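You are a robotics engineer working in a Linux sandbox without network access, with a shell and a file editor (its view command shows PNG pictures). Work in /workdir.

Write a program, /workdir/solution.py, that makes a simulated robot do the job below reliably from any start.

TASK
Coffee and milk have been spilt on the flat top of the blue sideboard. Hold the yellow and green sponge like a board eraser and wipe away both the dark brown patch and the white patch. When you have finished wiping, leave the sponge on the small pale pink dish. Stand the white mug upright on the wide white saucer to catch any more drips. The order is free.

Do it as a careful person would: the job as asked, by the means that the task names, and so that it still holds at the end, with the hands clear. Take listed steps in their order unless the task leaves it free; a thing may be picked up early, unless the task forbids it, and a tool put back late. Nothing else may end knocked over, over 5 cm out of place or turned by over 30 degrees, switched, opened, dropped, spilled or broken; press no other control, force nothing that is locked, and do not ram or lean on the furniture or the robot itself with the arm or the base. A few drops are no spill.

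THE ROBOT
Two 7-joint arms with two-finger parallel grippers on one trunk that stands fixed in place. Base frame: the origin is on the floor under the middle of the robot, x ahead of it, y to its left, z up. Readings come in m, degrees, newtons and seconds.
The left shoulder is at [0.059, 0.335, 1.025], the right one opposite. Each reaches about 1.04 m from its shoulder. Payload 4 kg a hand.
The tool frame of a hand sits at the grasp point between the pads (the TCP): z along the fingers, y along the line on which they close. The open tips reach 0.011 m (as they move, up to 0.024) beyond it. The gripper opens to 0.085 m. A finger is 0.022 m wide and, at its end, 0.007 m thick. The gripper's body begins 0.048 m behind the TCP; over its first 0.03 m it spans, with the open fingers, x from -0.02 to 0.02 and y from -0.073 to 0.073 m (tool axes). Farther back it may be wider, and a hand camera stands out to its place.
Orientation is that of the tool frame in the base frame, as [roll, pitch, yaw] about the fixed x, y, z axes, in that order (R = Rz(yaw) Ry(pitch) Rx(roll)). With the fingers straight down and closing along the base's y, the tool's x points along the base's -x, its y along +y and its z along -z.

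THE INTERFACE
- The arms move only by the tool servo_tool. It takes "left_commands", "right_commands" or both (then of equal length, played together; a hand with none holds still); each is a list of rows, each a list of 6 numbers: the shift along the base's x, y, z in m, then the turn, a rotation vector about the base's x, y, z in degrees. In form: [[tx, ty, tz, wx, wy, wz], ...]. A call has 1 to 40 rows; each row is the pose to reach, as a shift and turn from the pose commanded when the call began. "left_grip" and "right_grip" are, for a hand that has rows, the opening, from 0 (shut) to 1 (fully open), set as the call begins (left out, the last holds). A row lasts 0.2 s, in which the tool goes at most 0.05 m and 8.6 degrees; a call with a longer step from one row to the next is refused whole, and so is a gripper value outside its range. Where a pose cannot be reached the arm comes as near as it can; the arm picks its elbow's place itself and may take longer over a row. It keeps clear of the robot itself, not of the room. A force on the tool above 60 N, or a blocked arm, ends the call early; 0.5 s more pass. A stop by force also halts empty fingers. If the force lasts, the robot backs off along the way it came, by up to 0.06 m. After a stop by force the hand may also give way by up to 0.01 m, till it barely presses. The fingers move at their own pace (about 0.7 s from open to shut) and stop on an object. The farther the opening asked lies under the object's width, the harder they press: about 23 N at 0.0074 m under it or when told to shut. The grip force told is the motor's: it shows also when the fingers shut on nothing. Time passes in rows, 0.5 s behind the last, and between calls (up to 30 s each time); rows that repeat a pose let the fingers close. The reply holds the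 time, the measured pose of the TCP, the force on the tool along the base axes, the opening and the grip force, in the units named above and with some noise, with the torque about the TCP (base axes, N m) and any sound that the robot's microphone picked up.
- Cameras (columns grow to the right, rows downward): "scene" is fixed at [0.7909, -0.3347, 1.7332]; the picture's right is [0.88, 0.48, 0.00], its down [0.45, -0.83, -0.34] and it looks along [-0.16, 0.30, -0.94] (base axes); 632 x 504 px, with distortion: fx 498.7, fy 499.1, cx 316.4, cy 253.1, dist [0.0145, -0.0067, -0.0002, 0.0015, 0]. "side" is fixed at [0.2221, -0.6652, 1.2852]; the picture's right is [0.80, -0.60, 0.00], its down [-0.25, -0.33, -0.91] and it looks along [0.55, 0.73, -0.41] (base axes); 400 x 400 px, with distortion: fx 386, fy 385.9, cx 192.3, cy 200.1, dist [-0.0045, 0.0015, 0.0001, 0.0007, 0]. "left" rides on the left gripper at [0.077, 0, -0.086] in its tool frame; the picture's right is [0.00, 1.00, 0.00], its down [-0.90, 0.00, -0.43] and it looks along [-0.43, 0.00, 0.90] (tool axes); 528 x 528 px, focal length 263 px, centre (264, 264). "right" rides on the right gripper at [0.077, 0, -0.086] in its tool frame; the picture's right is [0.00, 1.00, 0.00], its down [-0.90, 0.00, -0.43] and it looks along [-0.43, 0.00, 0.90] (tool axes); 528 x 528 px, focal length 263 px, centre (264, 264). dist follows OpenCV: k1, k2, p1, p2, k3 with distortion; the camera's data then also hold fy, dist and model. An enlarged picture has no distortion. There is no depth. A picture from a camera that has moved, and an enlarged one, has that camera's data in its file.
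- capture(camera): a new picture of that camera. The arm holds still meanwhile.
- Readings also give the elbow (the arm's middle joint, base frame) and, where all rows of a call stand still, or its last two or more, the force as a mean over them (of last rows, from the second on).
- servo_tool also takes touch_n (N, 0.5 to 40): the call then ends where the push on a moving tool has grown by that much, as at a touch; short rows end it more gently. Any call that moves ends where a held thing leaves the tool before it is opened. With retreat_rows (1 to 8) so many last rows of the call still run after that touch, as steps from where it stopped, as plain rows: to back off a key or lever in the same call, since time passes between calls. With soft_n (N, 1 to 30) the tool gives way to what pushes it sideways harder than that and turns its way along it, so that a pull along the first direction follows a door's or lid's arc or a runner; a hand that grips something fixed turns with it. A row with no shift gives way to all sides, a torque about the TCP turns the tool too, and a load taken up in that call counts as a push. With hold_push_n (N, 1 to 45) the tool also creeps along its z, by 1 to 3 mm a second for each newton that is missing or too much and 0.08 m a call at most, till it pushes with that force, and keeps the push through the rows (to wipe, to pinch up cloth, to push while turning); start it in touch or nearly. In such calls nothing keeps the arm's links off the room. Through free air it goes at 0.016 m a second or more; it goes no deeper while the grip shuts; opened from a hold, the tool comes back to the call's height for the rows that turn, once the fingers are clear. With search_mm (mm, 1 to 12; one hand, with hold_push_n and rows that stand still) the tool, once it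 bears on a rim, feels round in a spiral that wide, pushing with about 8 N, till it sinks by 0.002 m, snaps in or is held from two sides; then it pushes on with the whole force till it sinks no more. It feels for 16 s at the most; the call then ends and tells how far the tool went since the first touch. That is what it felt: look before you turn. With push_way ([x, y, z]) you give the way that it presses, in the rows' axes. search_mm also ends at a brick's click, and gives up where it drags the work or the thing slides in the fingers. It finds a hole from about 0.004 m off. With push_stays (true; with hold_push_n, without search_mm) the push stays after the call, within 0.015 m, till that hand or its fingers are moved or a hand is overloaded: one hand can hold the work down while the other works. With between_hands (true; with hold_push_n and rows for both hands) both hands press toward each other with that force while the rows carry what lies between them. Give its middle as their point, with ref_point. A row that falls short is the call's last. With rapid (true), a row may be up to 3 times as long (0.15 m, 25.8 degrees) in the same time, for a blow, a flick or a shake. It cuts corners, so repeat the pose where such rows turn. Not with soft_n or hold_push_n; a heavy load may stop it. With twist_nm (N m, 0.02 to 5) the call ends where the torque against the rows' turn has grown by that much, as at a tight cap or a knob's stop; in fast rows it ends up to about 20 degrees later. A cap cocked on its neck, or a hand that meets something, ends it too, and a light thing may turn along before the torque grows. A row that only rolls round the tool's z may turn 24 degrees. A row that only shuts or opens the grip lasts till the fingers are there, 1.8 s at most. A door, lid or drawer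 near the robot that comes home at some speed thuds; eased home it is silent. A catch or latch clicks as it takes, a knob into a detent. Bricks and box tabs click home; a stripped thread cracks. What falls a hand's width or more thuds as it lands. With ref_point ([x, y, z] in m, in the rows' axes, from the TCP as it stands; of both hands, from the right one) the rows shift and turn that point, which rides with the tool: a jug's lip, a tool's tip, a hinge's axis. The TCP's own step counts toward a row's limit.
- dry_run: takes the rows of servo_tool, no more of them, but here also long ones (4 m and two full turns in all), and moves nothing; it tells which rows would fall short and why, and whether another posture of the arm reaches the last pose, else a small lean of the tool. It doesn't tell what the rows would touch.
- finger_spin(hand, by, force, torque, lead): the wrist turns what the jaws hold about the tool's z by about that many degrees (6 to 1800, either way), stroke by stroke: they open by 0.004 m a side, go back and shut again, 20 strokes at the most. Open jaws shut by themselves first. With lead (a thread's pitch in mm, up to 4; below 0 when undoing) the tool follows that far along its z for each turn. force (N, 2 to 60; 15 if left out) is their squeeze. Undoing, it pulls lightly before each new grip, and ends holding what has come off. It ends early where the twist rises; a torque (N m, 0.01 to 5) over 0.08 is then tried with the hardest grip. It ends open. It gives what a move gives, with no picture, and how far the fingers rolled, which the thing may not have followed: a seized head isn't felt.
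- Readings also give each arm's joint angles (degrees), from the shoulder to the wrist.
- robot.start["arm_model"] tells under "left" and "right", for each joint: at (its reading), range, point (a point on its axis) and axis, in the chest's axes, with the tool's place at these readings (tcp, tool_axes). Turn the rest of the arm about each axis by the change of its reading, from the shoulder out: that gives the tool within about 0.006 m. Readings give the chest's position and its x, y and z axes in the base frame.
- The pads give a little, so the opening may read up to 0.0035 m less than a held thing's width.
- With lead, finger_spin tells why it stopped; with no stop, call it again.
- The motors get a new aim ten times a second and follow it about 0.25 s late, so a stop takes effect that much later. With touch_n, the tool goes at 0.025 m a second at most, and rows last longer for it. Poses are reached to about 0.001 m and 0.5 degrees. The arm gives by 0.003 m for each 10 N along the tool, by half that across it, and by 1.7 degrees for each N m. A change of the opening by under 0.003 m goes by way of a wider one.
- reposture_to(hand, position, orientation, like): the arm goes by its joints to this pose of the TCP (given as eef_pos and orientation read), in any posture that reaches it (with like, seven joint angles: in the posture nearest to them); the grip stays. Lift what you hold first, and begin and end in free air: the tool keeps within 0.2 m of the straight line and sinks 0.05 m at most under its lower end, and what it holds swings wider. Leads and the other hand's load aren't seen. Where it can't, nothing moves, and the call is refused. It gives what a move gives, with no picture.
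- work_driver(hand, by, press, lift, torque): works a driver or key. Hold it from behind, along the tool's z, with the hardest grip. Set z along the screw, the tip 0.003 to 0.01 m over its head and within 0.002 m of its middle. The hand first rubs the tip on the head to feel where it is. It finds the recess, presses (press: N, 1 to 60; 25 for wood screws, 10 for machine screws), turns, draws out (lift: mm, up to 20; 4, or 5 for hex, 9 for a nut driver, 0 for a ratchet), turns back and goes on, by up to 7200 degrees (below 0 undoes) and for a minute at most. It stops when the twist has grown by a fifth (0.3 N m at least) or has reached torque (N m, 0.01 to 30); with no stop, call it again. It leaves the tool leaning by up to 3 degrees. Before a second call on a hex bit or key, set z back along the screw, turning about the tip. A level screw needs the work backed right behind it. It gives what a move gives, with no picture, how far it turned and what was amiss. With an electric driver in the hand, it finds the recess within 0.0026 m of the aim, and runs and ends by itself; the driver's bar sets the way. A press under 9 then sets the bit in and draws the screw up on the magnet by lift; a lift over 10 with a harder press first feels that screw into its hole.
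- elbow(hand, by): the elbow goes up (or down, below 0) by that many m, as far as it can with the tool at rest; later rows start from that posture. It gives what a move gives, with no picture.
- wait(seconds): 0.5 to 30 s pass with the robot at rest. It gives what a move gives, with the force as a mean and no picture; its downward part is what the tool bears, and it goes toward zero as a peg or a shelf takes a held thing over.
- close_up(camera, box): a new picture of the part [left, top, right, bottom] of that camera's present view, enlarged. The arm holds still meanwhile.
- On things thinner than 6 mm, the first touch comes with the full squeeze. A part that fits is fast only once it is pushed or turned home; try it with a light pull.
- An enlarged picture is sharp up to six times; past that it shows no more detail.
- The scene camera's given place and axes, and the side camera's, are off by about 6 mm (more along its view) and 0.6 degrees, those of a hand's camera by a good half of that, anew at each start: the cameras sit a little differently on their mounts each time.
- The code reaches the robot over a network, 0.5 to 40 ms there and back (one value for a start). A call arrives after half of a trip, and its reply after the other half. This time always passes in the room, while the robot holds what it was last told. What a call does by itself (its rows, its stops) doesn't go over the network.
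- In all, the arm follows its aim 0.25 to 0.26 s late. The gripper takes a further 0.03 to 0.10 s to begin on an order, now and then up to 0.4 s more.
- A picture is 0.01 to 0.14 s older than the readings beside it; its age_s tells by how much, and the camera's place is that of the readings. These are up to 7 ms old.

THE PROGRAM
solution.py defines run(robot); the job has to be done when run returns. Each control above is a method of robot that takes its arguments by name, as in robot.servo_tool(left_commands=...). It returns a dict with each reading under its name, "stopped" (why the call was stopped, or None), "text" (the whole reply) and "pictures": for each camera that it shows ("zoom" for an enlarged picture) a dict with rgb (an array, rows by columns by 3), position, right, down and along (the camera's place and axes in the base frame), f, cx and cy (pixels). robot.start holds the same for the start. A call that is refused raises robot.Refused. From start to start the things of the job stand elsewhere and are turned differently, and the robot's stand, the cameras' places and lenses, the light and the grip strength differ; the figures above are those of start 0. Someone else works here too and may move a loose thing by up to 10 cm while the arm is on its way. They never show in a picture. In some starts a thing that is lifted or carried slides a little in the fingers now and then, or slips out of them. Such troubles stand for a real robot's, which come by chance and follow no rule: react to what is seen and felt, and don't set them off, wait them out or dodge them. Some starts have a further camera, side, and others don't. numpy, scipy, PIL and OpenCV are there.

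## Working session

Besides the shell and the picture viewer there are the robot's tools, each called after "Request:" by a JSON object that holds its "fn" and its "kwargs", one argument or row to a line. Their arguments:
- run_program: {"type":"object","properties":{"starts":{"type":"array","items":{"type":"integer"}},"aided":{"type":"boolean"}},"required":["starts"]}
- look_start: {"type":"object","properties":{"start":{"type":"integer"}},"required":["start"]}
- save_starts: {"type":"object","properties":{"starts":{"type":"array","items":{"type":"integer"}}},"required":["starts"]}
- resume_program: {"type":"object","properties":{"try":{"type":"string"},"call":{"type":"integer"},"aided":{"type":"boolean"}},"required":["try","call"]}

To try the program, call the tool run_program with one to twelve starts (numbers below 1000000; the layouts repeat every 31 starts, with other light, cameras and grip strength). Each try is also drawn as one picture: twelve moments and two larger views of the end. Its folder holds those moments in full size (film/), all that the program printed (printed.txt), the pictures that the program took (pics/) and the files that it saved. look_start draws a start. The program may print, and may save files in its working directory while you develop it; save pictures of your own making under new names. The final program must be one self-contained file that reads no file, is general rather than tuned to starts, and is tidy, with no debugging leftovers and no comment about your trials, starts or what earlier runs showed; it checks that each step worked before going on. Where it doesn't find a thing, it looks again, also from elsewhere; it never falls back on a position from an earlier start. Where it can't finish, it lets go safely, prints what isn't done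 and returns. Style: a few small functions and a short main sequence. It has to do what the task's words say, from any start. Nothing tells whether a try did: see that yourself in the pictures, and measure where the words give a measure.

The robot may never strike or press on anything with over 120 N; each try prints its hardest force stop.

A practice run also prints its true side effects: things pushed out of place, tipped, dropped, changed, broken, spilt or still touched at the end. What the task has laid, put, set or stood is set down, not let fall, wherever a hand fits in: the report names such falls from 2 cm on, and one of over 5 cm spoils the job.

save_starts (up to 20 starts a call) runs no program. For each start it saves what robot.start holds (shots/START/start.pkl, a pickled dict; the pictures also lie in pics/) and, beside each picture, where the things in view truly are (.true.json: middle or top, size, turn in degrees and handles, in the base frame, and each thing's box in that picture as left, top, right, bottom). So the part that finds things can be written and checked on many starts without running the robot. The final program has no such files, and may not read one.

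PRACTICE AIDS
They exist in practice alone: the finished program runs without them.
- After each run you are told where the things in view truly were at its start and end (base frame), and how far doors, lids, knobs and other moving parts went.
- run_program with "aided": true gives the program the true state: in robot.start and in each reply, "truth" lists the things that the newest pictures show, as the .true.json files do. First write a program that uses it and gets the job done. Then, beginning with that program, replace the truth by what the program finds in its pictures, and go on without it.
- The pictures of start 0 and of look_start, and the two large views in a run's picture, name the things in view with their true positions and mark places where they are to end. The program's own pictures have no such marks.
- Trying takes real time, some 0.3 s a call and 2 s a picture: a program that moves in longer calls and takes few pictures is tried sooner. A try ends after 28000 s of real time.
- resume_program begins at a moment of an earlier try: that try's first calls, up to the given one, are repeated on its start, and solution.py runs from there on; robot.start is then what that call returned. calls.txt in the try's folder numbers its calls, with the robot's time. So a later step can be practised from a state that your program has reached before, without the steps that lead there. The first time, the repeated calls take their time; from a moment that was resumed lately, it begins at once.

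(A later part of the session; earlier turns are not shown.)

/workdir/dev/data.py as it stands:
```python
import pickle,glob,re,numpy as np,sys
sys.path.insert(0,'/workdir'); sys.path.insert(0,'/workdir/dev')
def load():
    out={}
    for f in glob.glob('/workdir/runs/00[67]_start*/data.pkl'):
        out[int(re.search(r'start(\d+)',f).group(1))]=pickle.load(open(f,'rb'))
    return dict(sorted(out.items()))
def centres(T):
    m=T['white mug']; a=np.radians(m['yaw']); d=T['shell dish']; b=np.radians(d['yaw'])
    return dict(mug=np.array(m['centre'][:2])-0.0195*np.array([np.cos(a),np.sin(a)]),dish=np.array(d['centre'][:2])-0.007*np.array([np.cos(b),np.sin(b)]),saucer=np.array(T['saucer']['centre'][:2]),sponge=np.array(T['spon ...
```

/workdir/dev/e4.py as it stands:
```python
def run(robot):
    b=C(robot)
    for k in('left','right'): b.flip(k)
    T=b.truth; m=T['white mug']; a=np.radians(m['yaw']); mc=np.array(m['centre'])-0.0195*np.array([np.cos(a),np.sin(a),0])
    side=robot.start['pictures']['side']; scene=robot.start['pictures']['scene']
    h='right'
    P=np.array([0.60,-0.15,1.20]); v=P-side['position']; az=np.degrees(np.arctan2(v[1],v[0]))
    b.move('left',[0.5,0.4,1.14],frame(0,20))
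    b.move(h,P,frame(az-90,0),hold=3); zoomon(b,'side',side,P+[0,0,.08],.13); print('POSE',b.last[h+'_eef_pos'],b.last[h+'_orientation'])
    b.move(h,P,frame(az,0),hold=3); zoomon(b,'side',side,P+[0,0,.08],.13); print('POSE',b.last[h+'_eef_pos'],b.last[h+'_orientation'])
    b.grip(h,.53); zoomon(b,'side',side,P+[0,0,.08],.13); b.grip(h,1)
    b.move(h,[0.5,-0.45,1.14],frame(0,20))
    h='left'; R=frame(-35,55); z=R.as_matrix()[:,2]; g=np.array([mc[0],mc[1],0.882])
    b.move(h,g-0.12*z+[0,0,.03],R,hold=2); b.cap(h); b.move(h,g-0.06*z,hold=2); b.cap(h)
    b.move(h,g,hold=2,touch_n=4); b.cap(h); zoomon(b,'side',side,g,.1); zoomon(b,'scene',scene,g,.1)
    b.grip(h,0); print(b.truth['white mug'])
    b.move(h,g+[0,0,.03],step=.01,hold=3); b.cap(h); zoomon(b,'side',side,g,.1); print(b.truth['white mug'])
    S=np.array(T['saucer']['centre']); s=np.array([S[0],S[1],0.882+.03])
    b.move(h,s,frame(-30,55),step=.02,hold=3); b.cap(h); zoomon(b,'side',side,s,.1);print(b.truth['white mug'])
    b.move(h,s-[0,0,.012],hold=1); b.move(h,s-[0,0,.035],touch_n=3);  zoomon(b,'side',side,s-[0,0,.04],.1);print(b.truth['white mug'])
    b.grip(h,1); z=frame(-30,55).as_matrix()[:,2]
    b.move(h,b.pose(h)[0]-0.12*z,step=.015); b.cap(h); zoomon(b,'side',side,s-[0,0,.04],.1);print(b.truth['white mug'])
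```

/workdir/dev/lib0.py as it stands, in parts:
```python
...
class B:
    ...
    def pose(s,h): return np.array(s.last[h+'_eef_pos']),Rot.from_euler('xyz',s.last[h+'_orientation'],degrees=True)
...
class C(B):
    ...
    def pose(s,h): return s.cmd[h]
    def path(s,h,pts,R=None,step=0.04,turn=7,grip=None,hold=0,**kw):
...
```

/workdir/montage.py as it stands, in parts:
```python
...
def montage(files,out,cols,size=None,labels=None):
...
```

View /workdir/m0.png

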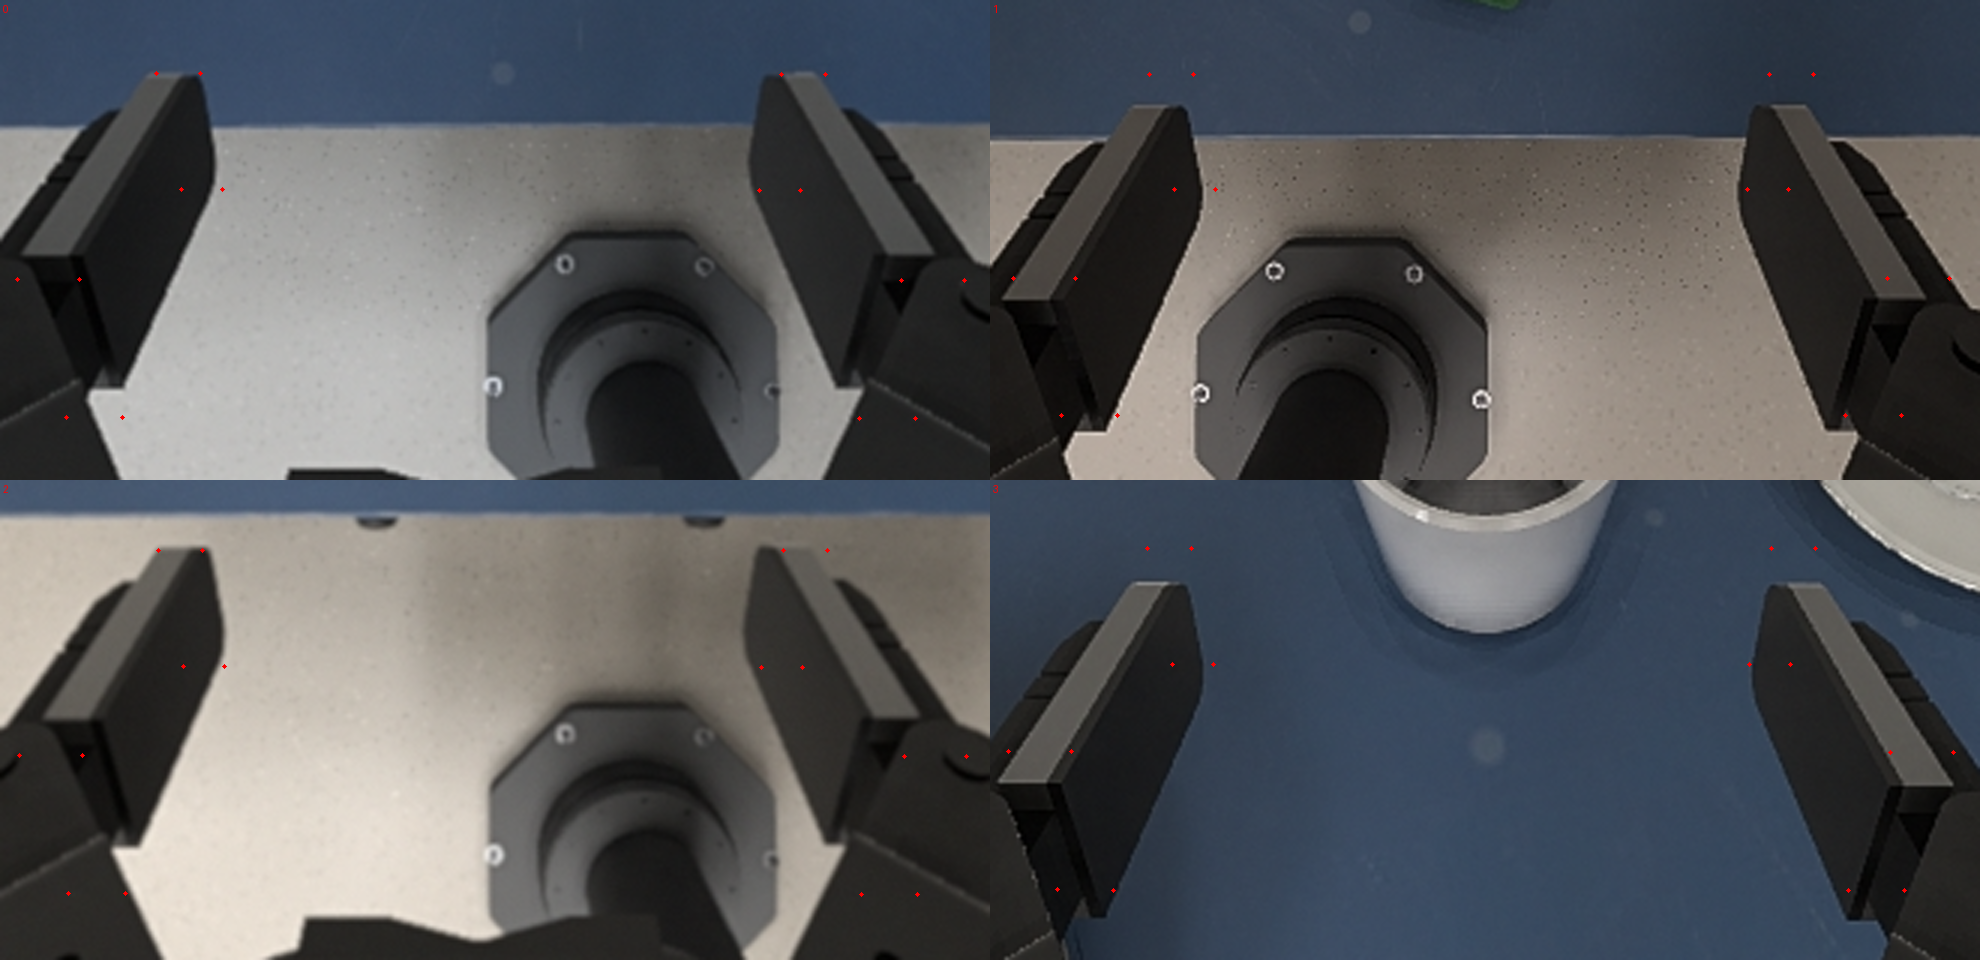

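```bash
cd /workdir; cat > dev/v1.py <<'E'
import cv2, numpy as np
from scipy.spatial.transform import Rotation
TOP=0.80
def line(a,b,n=8):
    p=np.linspace(a,b,n+1); return np.stack([p[:-1],p[1:]],1)
def arc(radius,z,start=0,end=360,n=36):
    a=np.radians(np.linspace(start,end,n+1)); p=np.c_[radius*np.cos(a),radius*np.sin(a),np.full(n+1,z)]
    return np.stack([p[:-1],p[1:]],1)
def grid(*axes):
    return np.stack(np.meshgrid(*axes,indexing='ij'),-1).reshape(-1,len(axes))
class View:
    def __init__(s,pic,shift=np.zeros(3),chan=0):
        s.rgb=pic['rgb'].astype(np.float32); s.origin=pic['position']+shift
        s.axes=np.array([pic['right'],pic['down'],pic['along']]); s.f=pic['f']; s.c=np.array([pic['cx'],pic['cy']])-.5
        s.g={}
    def pixels(s,P):
        d=(P-s.origin)@s.axes.T
        return s.c+s.f*d[...,:2]/np.maximum(d[...,2:],1e-3)
    def at(s,img,uv):
        return cv2.remap(img,uv.reshape(-1,uv.shape[-2],2).astype(np.float32),None,cv2.INTER_LINEAR).reshape(uv.shape[:-1]+img.shape[2:])
    def slopes(s,chan,blur):
        if (chan,blur) not in s.g:
            im=cv2.GaussianBlur(np.log(s.rgb[...,chan]+20),(0,0),blur)
            g=np.dstack(np.gradient(im))*blur
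            s.g[chan,blur]=g/(np.linalg.norm(g,axis=2,keepdims=True)+K)
        return s.g[chan,blur]
    def edges(s,seg,chan,blur):
        uv=s.pixels(seg); t=uv[...,1,:]-uv[...,0,:]; t/=np.linalg.norm(t,axis=-1,keepdims=True)+1e-9
        g=s.at(s.slopes(chan,blur),uv.mean(-2))
        return g[...,1]*t[...,1]-g[...,0]*t[...,0]
K=0.05
def pad_outline(y0=.0435,y1=.049,zb=-.0265,zt=.011):
    one=np.concatenate([line([.011,y0,zb],[.011,y0,.008]),line([.011,y1,.002],[.011,y1,zb],6),line([.011,y1,zb],[.011,y0,zb],4),
        line([-.011,.0425,zb],[-.011,.0425,.008])[:,::-1][:,::-1],line([-.008,.0425,zt],[.008,.0425,zt],6)])
    return np.concatenate([one,(one*[1,-1,1])[:,::-1]])
def calib(pic,pose,PAD):
    R=Rotation.from_euler('xyz',pose[3:],degrees=True).as_matrix(); v=View(pic); best=np.zeros(3)
    for step,n,blur in((.001,9,2),(.00025,5,1)):
        r=np.arange(-n,n+1)*step; S=best+grid(r,r,r)
        e=v.edges((PAD-S[:,None,None])@R.T+pose[:3],2,blur); k=e.mean(1).argmax(); best=S[k]
    return best,e[k]
E
python3 - <<'E'
import sys; sys.path.insert(0,'dev')
from data import *; from v1 import *
np.set_printoptions(precision=2,suppress=True,linewidth=200)
D=load(); 
PAD=pad_outline()
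p=D[0]['sl']; R=Rotation.from_euler('xyz',p['pose'][3:],degrees=True).as_matrix()
for sg in(1,-1):
    b,e=calib(p,p['pose'],PAD[:,::sg]); print(b*1000,e.mean(),e[:32])
E
```

```text
[-3.25  1.   -2.25] 0.31162386119708474 [ 0.03  0.01 -0.01 -0.02 -0.05  0.09 -0.07 -0.03  0.06  0.75  0.67  0.69  0.61  0.58 -0.05  0.42  0.13  0.02  0.53  0.08  0.02 -0.    0.1   0.05  0.03  0.11  0.54  0.61  0.66  0.66  0.65  0.24]
[-6.   -3.    2.75] 0.27486492618154007 [ 0.88  0.85  0.86  0.86  0.83  0.42  0.05 -0.03 -0.01  0.3  -0.04  0.02  0.04 -0.04 -0.05 -0.09  0.2   0.61 -0.47  0.4   0.44 -0.13 -0.03 -0.11 -0.15 -0.11 -0.02 -0.1   0.14  0.52  0.07 -0.18]
```

```bash
cd /workdir; python3 - <<'E'
s=open('dev/v1.py').read()
a=s.index('def pad_outline'); b=s.index('def calib')
s=s[:a]+'''def pad_outline(y0=.0435,y1=.049,zb=-.0265,zt=.011,yi=.0425,xb=-.011):
    one=np.concatenate([line([.011,y0,.008],[.011,y0,zb]),line([.011,y1,zb],[.011,y1,.002],6),line([.011,y0,zb],[.011,y1,zb],4),
        line([xb,yi,zb],[xb,yi,.008]),line([-.008,yi,zt],[.008,yi,zt],6)])
    return np.concatenate([one,(one*[1,-1,1])[:,::-1]])
'''+s[b:]
open('dev/v1.py','w').write(s)
E
python3 - <<'E'
import sys; sys.path.insert(0,'dev')
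from data import *; from v1 import *
from scipy.optimize import minimize
np.set_printoptions(precision=2,suppress=True,linewidth=200)
D=load(); PAD=pad_outline()
items=[]
for s in D:
    row=[]
    for k in('sl','mug','sr','sponge'):
        b,e=calib(D[s][k],D[s][k]['pose'],PAD); row+=[b*1000,round(float(e.mean()),2)]; items.append((D[s][k],b))
    if s<8: print(s,*row)
print(np.mean([b for _,b in items],0)*1000,np.std([b for _,b in items],0)*1000)
V=[(View(p),Rotation.from_euler('xyz',p['pose'][3:],degrees=True).as_matrix(),p['pose'][:3],b) for p,b in items]
base=dict(y0=.0435,y1=.049,zb=-.0265,zt=.011,yi=.0425,xb=-.011)
for n in base:
    print(n,[(round(base[n]+d,4),round(float(np.mean([v.edges(((pad_outline(**{**base,n:base[n]+d})-b)@R.T+t)[None],2,1).mean() for v,R,t,b in V])),3)) for d in np.arange(-3,4)*.0004])
E
```

```text
0 [-0.25  1.25 -2.75] 0.79 [-0.25  1.25 -2.5 ] 0.78 [-1.75 -0.75  5.75] 0.79 [-1.75 -0.5   5.75] 0.77
1 [-0.25  0.75  2.25] 0.79 [0.25 1.   2.5 ] 0.77 [-0.5  -1.75  4.25] 0.8 [-0.25 -2.    4.5 ] 0.78
2 [-6.  -0.5  0. ] 0.8 [-5.75 -0.5   0.25] 0.76 [0.   0.5  1.75] 0.79 [-0.5   0.25  2.25] 0.78
3 [ 0.    4.   -2.25] 0.78 [ 0.  4. -2.] 0.77 [2.5  1.75 0.75] 0.8 [2.75 1.75 0.25] 0.79
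4 [ 6.75 -1.25 -7.75] 0.8 [ 7.25 -1.25 -7.25] 0.78 [ 1.75 -3.75  2.25] 0.78 [ 1.5  -3.75  2.25] 0.72
5 [0.   2.75 1.5 ] 0.79 [0.5  2.25 1.25] 0.76 [-0.75 -0.25  2.25] 0.8 [-0.5   0.25  1.75] 0.78
6 [-1.5   0.5   0.25] 0.77 [-1.25  0.25  0.5 ] 0.77 [-0.25  0.    0.25] 0.79 [-0.5   0.    0.25] 0.79
7 [1.  2.5 6. ] 0.8 [1.25 2.25 6.  ] 0.79 [ 5.    0.75 -0.25] 0.78 [ 4.75  0.75 -0.75] 0.77
[-0.33  0.32  0.57] [2.59 2.05 3.58]
y0 [(np.float64(0.0423), 0.673), (np.float64(0.0427), 0.691), (np.float64(0.0431), 0.743), (np.float64(0.0435), 0.784), (np.float64(0.0439), 0.786), (np.float64(0.0443), 0.751), (np.float64(0.0447), 0.672)]
y1 [(np.float64(0.0478), 0.684), (np.float64(0.0482), 0.747), (np.float64(0.0486), 0.782), (np.float64(0.049), 0.784), (np.float64(0.0494), 0.745), (np.float64(0.0498), 0.65), (np.float64(0.0502), 0.568)]
zb [(np.float64(-0.0277), 0.687), (np.float64(-0.0273), 0.722), (np.float64(-0.0269), 0.762), (np.float64(-0.0265), 0.784), (np.float64(-0.0261), 0.777), (np.float64(-0.0257), 0.75), (np.float64(-0.0253), 0.713)]
zt [(np.float64(0.0098), 0.766), (np.float64(0.0102), 0.776), (np.float64(0.0106), 0.782), (np.float64(0.011), 0.784), (np.float64(0.0114), 0.783), (np.float64(0.0118), 0.778), (np.float64(0.0122), 0.769)]
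yi [(np.float64(0.0413), 0.555), (np.float64(0.0417), 0.69), (np.float64(0.0421), 0.765), (np.float64(0.0425), 0.784), (np.float64(0.0429), 0.761), (np.float64(0.0433), 0.678), (np.float64(0.0437), 0.559)]
xb [(np.float64(-0.0122), 0.755), (np.float64(-0.0118), 0.772), (np.float64(-0.0114), 0.781), (np.float64(-0.011), 0.784), (np.float64(-0.0106), 0.781), (np.float64(-0.0102), 0.772), (np.float64(-0.0098), 0.752)]
```

```bash
cd /workdir; cat >> dev/v1.py <<'E'
def placed(outline,xy,yaw):
    w=(outline[...,0]+1j*outline[...,1])*np.exp(1j*yaw)[:,None,None]+(xy@[1,1j])[:,None,None]
    return np.stack([w.real,w.imag,np.broadcast_to(outline[...,2]+TOP,w.shape)],-1)
def fit(v,outline,xy,blur):
    d=xy-v.origin[:2]
    return v.edges(placed(outline,xy,np.arctan2(d[:,1],d[:,0])),0,blur)
def mug_outline(r=.038,h=.097,ri=.034,rb=.036,zb=.003):
    side=line([-.005,r,h-.01],[-.005,r,.01],8)
    return np.concatenate([arc(r,h,n=24),arc(ri,h,360,0,n=24),arc(rb,zb,100,260,12),side,(side*[1,-1,1])[:,::-1]])
def views():
    from data import load
    import os,pickle
    D=load(); 
    if os.path.exists('/workdir/dev/cal.pkl'): C=pickle.load(open('/workdir/dev/cal.pkl','rb'))
    else:
        C={(s,k):calib(D[s][k],D[s][k]['pose'],pad_outline(.0437,.0488))[0] for s in D for k in('sl','sr')}; pickle.dump(C,open('/workdir/dev/cal.pkl','wb'))
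    for s in D:
        for k,p in D[s].items():
            p['view']=View(p,Rotation.from_euler('xyz',p['pose'][3:],degrees=True).apply(C[s,'sl' if p['hand']=='left' else 'sr']))
    return D
E
python3 - <<'E'
import sys; sys.path.insert(0,'dev')
from data import *; from v1 import *
np.set_printoptions(precision=2,suppress=True,linewidth=200)
D=views()
r=np.arange(-8,9)*.001; G=grid(r,r)
def ev(name,keys,out):
    S=[];E=[]
    for s in D:
        for k in keys:
            c=centres(D[s][k]['truth'])[name]; e=fit(D[s][k]['view'],out,c+G,1).mean(1); S.append(e.max()); E.append(G[e.argmax()])
    return round(float(np.mean(S)),3),round(float(np.min(S)),2),np.mean(E,0)*1000,np.std(E,0)*1000
for rr in(.073,.074,.075):
    for z in(.016,.019,.022): print('saucer',rr,z,ev('saucer',['sr'],arc(rr,z)))
for rr in(.043,.044,.045,.046,.047):
    for z in(.021,.025): print('dish',rr,z,ev('dish',['sr'],arc(rr,z)))
base=dict(r=.038,h=.097,ri=.034,rb=.036,zb=.003)
for n in base:
    for d in(-.002,-.001,0,.001): print(n,round(base[n]+d,4),ev('mug',['mug'],mug_outline(**{**base,n:base[n]+d})),ev('mug',['sl'],mug_outline(**{**base,n:base[n]+d}))[:2])
E
```

```text
saucer 0.073 0.016 (0.701, 0.61, array([-0.16,  0.89]), array([2.41, 2.34]))
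saucer 0.073 0.019 (0.751, 0.64, array([-1.42, -0.53]), array([2.66, 2.14]))
saucer 0.073 0.022 (0.791, 0.69, array([-2.95, -1.74]), array([2.52, 2.24]))
saucer 0.074 0.016 (0.794, 0.69, array([0.26, 0.84]), array([2.73, 2.25]))
saucer 0.074 0.019 (0.822, 0.73, array([-1.37, -0.47]), array([2.79, 2.19]))
saucer 0.074 0.022 (0.84, 0.76, array([-2.74, -1.74]), array([2.77, 2.2 ]))
saucer 0.075 0.016 (0.841, 0.77, array([0.37, 0.68]), array([2.94, 2.18]))
saucer 0.075 0.019 (0.851, 0.78, array([-1.26, -0.53]), array([2.84, 2.14]))
saucer 0.075 0.022 (0.854, 0.78, array([-2.84, -1.79]), array([2.74, 2.21]))
dish 0.043 0.021 (0.472, 0.42, array([ 0.58, -3.16]), array([4.6 , 4.22]))
dish 0.043 0.025 (0.477, 0.43, array([-0.95, -2.16]), array([4.74, 4.43]))
dish 0.044 0.021 (0.52, 0.46, array([-1.26,  0.47]), array([3.19, 2.7 ]))
dish 0.044 0.025 (0.579, 0.49, array([-3.11,  0.53]), array([2.34, 1.9 ]))
dish 0.045 0.021 (0.67, 0.55, array([-1.11, -0.16]), array([2.55, 2.01]))
dish 0.045 0.025 (0.714, 0.62, array([-2.42,  0.26]), array([2.56, 1.86]))
dish 0.046 0.021 (0.752, 0.7, array([-0.84, -0.58]), array([2.37, 2.11]))
dish 0.046 0.025 (0.758, 0.7, array([-2.11, -0.16]), array([2.45, 2.16]))
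dish 0.047 0.021 (0.747, 0.65, array([-0.53, -1.  ]), array([2.44, 1.86]))
dish 0.047 0.025 (0.726, 0.65, array([-2.16, -0.63]), array([2.72, 1.84]))
r 0.036 (0.285, 0.12, array([-1.79,  1.79]), array([1.64, 2.04])) (0.378, 0.33)
r 0.037 (0.378, 0.15, array([-1.42,  0.63]), array([1.23, 1.49])) (0.481, 0.4)
r 0.038 (0.559, 0.29, array([-1.05,  0.42]), array([1.23, 0.99])) (0.6, 0.49)
r 0.039 (0.622, 0.39, array([-0.84,  0.21]), array([1.18, 1.06])) (0.647, 0.53)
h 0.095 (0.458, 0.21, array([-0.16,  0.42]), array([1.04, 0.88])) (0.577, 0.46)
h 0.096 (0.515, 0.26, array([-0.58,  0.47]), array([1.18, 0.88])) (0.589, 0.48)
h 0.097 (0.559, 0.29, array([-1.05,  0.42]), array([1.23, 0.99])) (0.6, 0.49)
h 0.098 (0.595, 0.34, array([-1.63,  0.47]), array([1.13, 0.99])) (0.608, 0.49)
ri 0.032 (0.457, 0.2, array([-1.47,  0.47]), array([1.23, 0.99])) (0.541, 0.45)
ri 0.033 (0.5, 0.24, array([-1.53,  0.53]), array([1.14, 0.99])) (0.576, 0.47)
ri 0.034 (0.559, 0.29, array([-1.05,  0.42]), array([1.23, 0.99])) (0.6, 0.49)
ri 0.035 (0.587, 0.32, array([-1.  ,  0.42]), array([1.21, 0.99])) (0.599, 0.48)
rb 0.034 (0.539, 0.24, array([-1.42,  0.42]), array([1.27, 0.99])) (0.597, 0.48)
rb 0.035 (0.553, 0.27, array([-1.16,  0.42]), array([1.27, 0.99])) (0.6, 0.48)
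rb 0.036 (0.559, 0.29, array([-1.05,  0.42]), array([1.23, 0.99])) (0.6, 0.49)
rb 0.037 (0.553, 0.31, array([-0.95,  0.42]), array([1.15, 0.99])) (0.594, 0.48)
zb 0.001 (0.558, 0.29, array([-1.05,  0.42]), array([1.23, 0.99])) (0.596, 0.48)
zb 0.002 (0.559, 0.29, array([-1.05,  0.42]), array([1.23, 0.99])) (0.598, 0.48)
zb 0.003 (0.559, 0.29, array([-1.05,  0.42]), array([1.23, 0.99])) (0.6, 0.49)
zb 0.004 (0.559, 0.29, array([-1.11,  0.42]), array([1.21, 0.99])) (0.6, 0.49)
```

```bash
cd /workdir; python3 - <<'E'
import sys; sys.path.insert(0,'dev')
from data import *; from v1 import *; from montage import montage
from scipy.optimize import minimize
np.set_printoptions(precision=2,suppress=True,linewidth=200)
D=views()
r=np.arange(-7,8)*.0007; G=grid(r,r)
def ev(name,keys,out):
    S=[];E=[]
    for s in D:
        for k in keys:
            c=centres(D[s][k]['truth'])[name]; e=fit(D[s][k]['view'],out,c+G,1).mean(1); S.append(e.max()); E.append(G[e.argmax()])
    return round(float(np.mean(S)),3),round(float(np.min(S)),2),np.mean(E,0)*1000,np.std(E,0)*1000
x0=np.array([39,97,35,36.5,3.])
res=minimize(lambda x:-ev('mug',['mug'],mug_outline(*(x/1000)))[0],x0,method='Nelder-Mead',options=dict(initial_simplex=x0+np.r_[np.zeros((1,5)),np.eye(5)*.7],maxfev=90))
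print(res.x,ev('mug',['mug'],mug_outline(*(res.x/1000))),ev('mug',['sl'],mug_outline(*(res.x/1000))))
out=mug_outline(*(res.x/1000))
def handle(w):
    mid=np.array([[.040,.0835],[.058,.0835],[.067,.080],[.0705,.072],[.0705,.042],[.067,.033],[.058,.029],[.040,.026]])
    return np.c_[mid[:,0],np.full(len(mid),w),mid[:,1]]
ims=[]
for s in(0,2,5,9,10,13,16,19):
    p=D[s]['mug']; v=p['view']; c=centres(p['truth'])['mug']; e=fit(v,out,c+G,1).mean(1); c=c+G[e.argmax()]
    u0=v.pixels(np.r_[c,.86]).astype(int)-100; u0=np.maximum(u0,0); K=2.4
    im=cv2.resize(p['rgb'][u0[1]:u0[1]+200,u0[0]:u0[0]+200],None,fx=K,fy=K,interpolation=cv2.INTER_CUBIC)
    d=c-v.origin[:2]; P=placed(out,c[None],np.array([np.arctan2(d[1],d[0])]))[0].mean(1)
    H=placed(handle(0)[None],c[None],np.radians([p['truth']['white mug']['yaw']]))[0,0]
    for q in v.pixels(np.r_[P,H]): cv2.circle(im,tuple(int(a) for a in (q+.5-u0)*K),1,(255,0,0),-1)
    ims.append(im)
montage(ims,'m0.png',4)
E
```

```text
[39.  97.  35.  36.5  3. ] (0.656, 0.43, array([-0.7 ,  0.18]), array([1.22, 0.96])) (0.644, 0.53, array([-1.14,  0.81]), array([1.94, 1.73]))
```

View /workdir/m0.png

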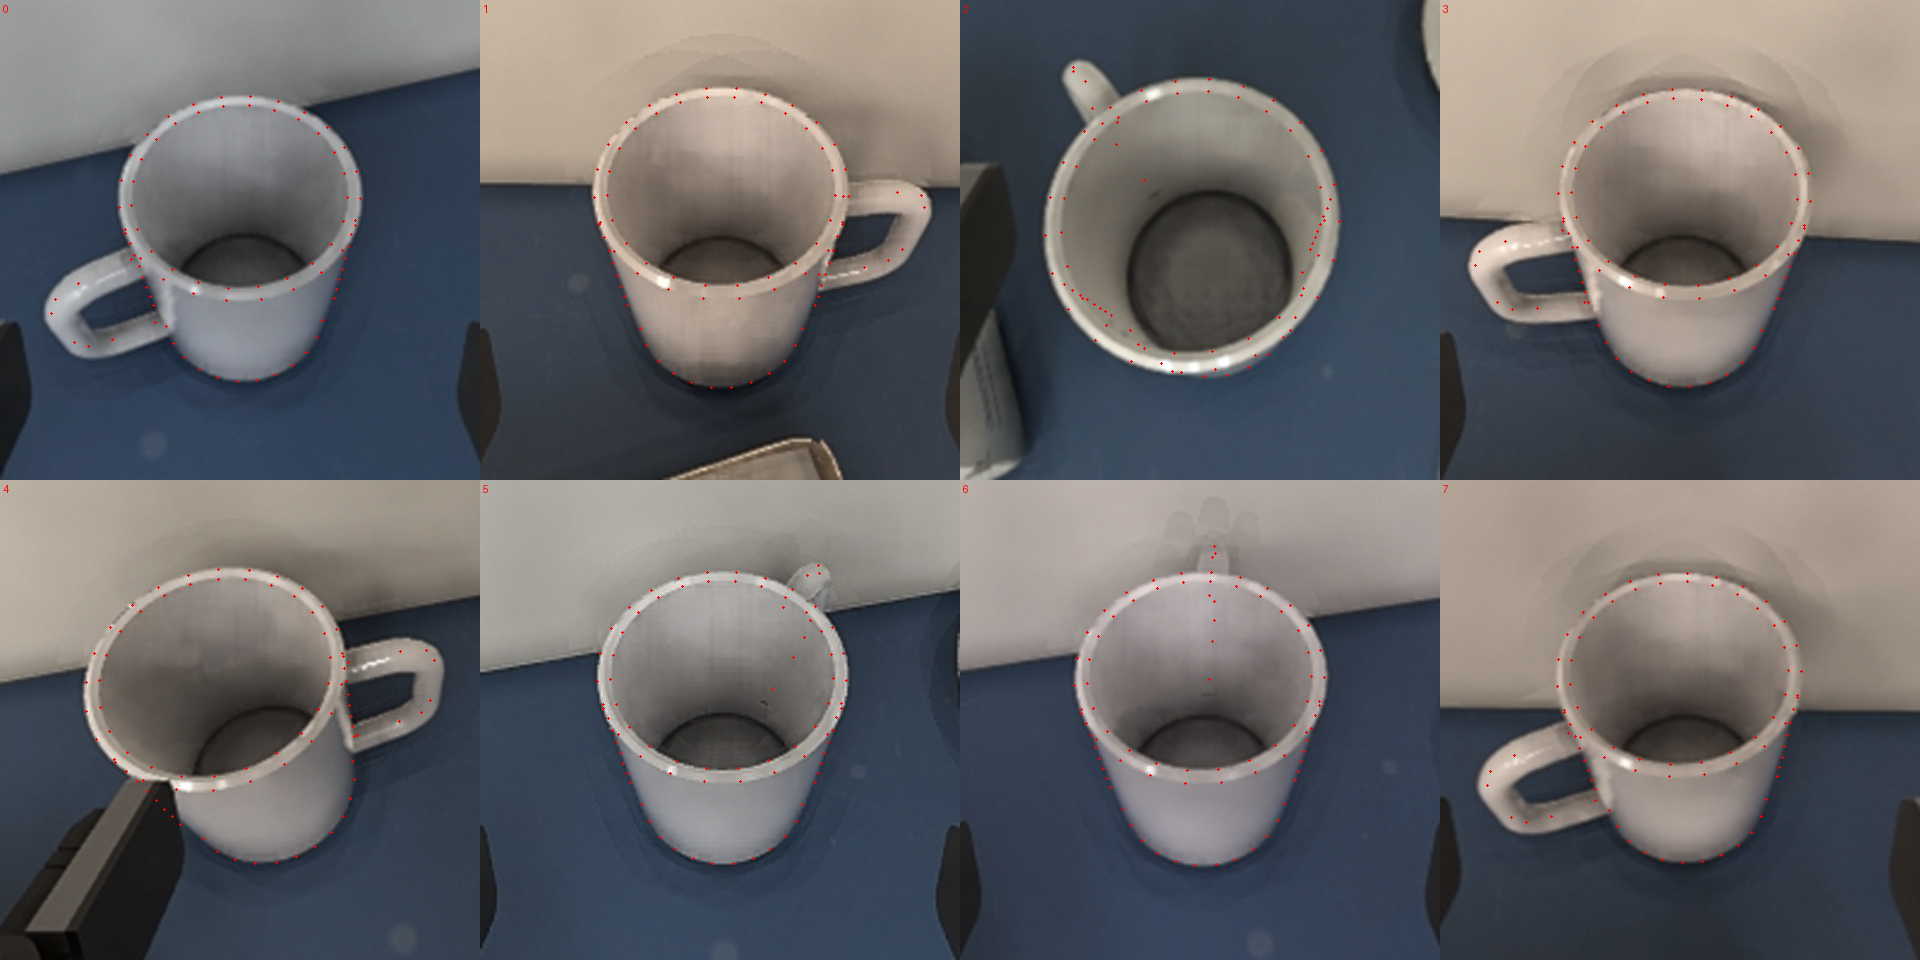

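```bash
cd /workdir; python3 - <<'E'
import sys; sys.path.insert(0,'dev')
from data import *; from v1 import *; from montage import montage
np.set_printoptions(precision=2,suppress=True,linewidth=200)
D=views(); ims=[]
for s in D:
    row=[]
    for k in('sl','sr','sponge'):
        p=D[s][k]; v=p['view']; L=np.log(cv2.GaussianBlur(v.rgb,(0,0),.8)+20); b=L[...,2]-L[...,0]; g=L[...,1]-L[...,2]
        c=centres(p['truth'])
        def val(im,P): return float(v.at(im,v.pixels(np.array([[P]])))[0,0])
        if k=='sr': row+=['tab',np.percentile(b[130:280,150:450][b[130:280,150:450]>.15],[5,50,95]),'saucer %.2f dish %.2f'%(val(b,[*c['saucer'],.81]),val(b,[*c['dish'],.81])),'wall %.2f'%b[20,264],'sponge b %.2f g-b %.2f'%(val(b,[*c['sponge'],.83]),val(g,[*c['sponge'],.83])),'wall g-b %.2f'%g[20,264]]
        if s in(0,3,7,12,13,17,18,19): ims.append(cv2.applyColorMap(np.clip((b+.4)*255/1.1,0,255).astype(np.uint8),cv2.COLORMAP_JET)[:400,:,::-1].copy())
    print(s,*row)
montage(ims,'m0.png',6,320)
E
```

```text
0 tab [0.28 0.32 0.35] saucer -0.12 dish -0.15 wall -0.12 sponge b 0.02 g-b 0.34 wall g-b 0.06
1 tab [0.3  0.35 0.37] saucer -0.10 dish -0.11 wall -0.08 sponge b 0.05 g-b 0.35 wall g-b 0.06
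2 tab [0.26 0.29 0.31] saucer -0.15 dish -0.18 wall -0.15 sponge b -0.03 g-b 0.39 wall g-b 0.10
3 tab [0.29 0.33 0.36] saucer -0.11 dish -0.13 wall -0.11 sponge b 0.02 g-b 0.33 wall g-b 0.05
4 tab [0.32 0.36 0.39] saucer -0.09 dish -0.11 wall -0.08 sponge b 0.04 g-b 0.33 wall g-b 0.04
5 tab [0.22 0.26 0.28] saucer -0.18 dish -0.20 wall -0.17 sponge b -0.05 g-b 0.37 wall g-b 0.09
6 tab [0.2  0.23 0.26] saucer -0.22 dish -0.24 wall -0.22 sponge b -0.09 g-b 0.39 wall g-b 0.11
7 tab [0.23 0.27 0.3 ] saucer -0.18 dish -0.19 wall -0.17 sponge b -0.04 g-b 0.38 wall g-b 0.09
8 tab [0.31 0.35 0.38] saucer -0.10 dish -0.12 wall -0.10 sponge b 0.04 g-b 0.34 wall g-b 0.06
9 tab [0.2  0.23 0.25] saucer -0.22 dish -0.25 wall -0.21 sponge b -0.08 g-b 0.40 wall g-b 0.11
10 tab [0.24 0.27 0.3 ] saucer -0.17 dish -0.19 wall -0.17 sponge b -0.03 g-b 0.37 wall g-b 0.08
11 tab [0.29 0.33 0.36] saucer -0.12 dish -0.15 wall -0.11 sponge b 0.01 g-b 0.35 wall g-b 0.06
12 tab [0.36 0.39 0.42] saucer -0.05 dish -0.08 wall -0.05 sponge b 0.09 g-b 0.32 wall g-b 0.03
13 tab [0.29 0.33 0.35] saucer -0.12 dish -0.14 wall -0.12 sponge b 0.02 g-b 0.35 wall g-b 0.06
14 tab [0.22 0.26 0.28] saucer -0.19 dish -0.20 wall -0.18 sponge b -0.05 g-b 0.36 wall g-b 0.09
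16 tab [0.39 0.44 0.47] saucer 0.00 dish -0.02 wall 0.01 sponge b 0.14 g-b 0.29 wall g-b 0.00
17 tab [0.3  0.36 0.39] saucer -0.10 dish -0.12 wall -0.10 sponge b 0.01 g-b 0.36 wall g-b 0.07
18 tab [0.32 0.37 0.39] saucer -0.09 dish -0.11 wall -0.09 sponge b 0.04 g-b 0.34 wall g-b 0.04
19 tab [0.28 0.31 0.34] saucer -0.13 dish -0.14 wall -0.12 sponge b 0.01 g-b 0.36 wall g-b 0.06
```

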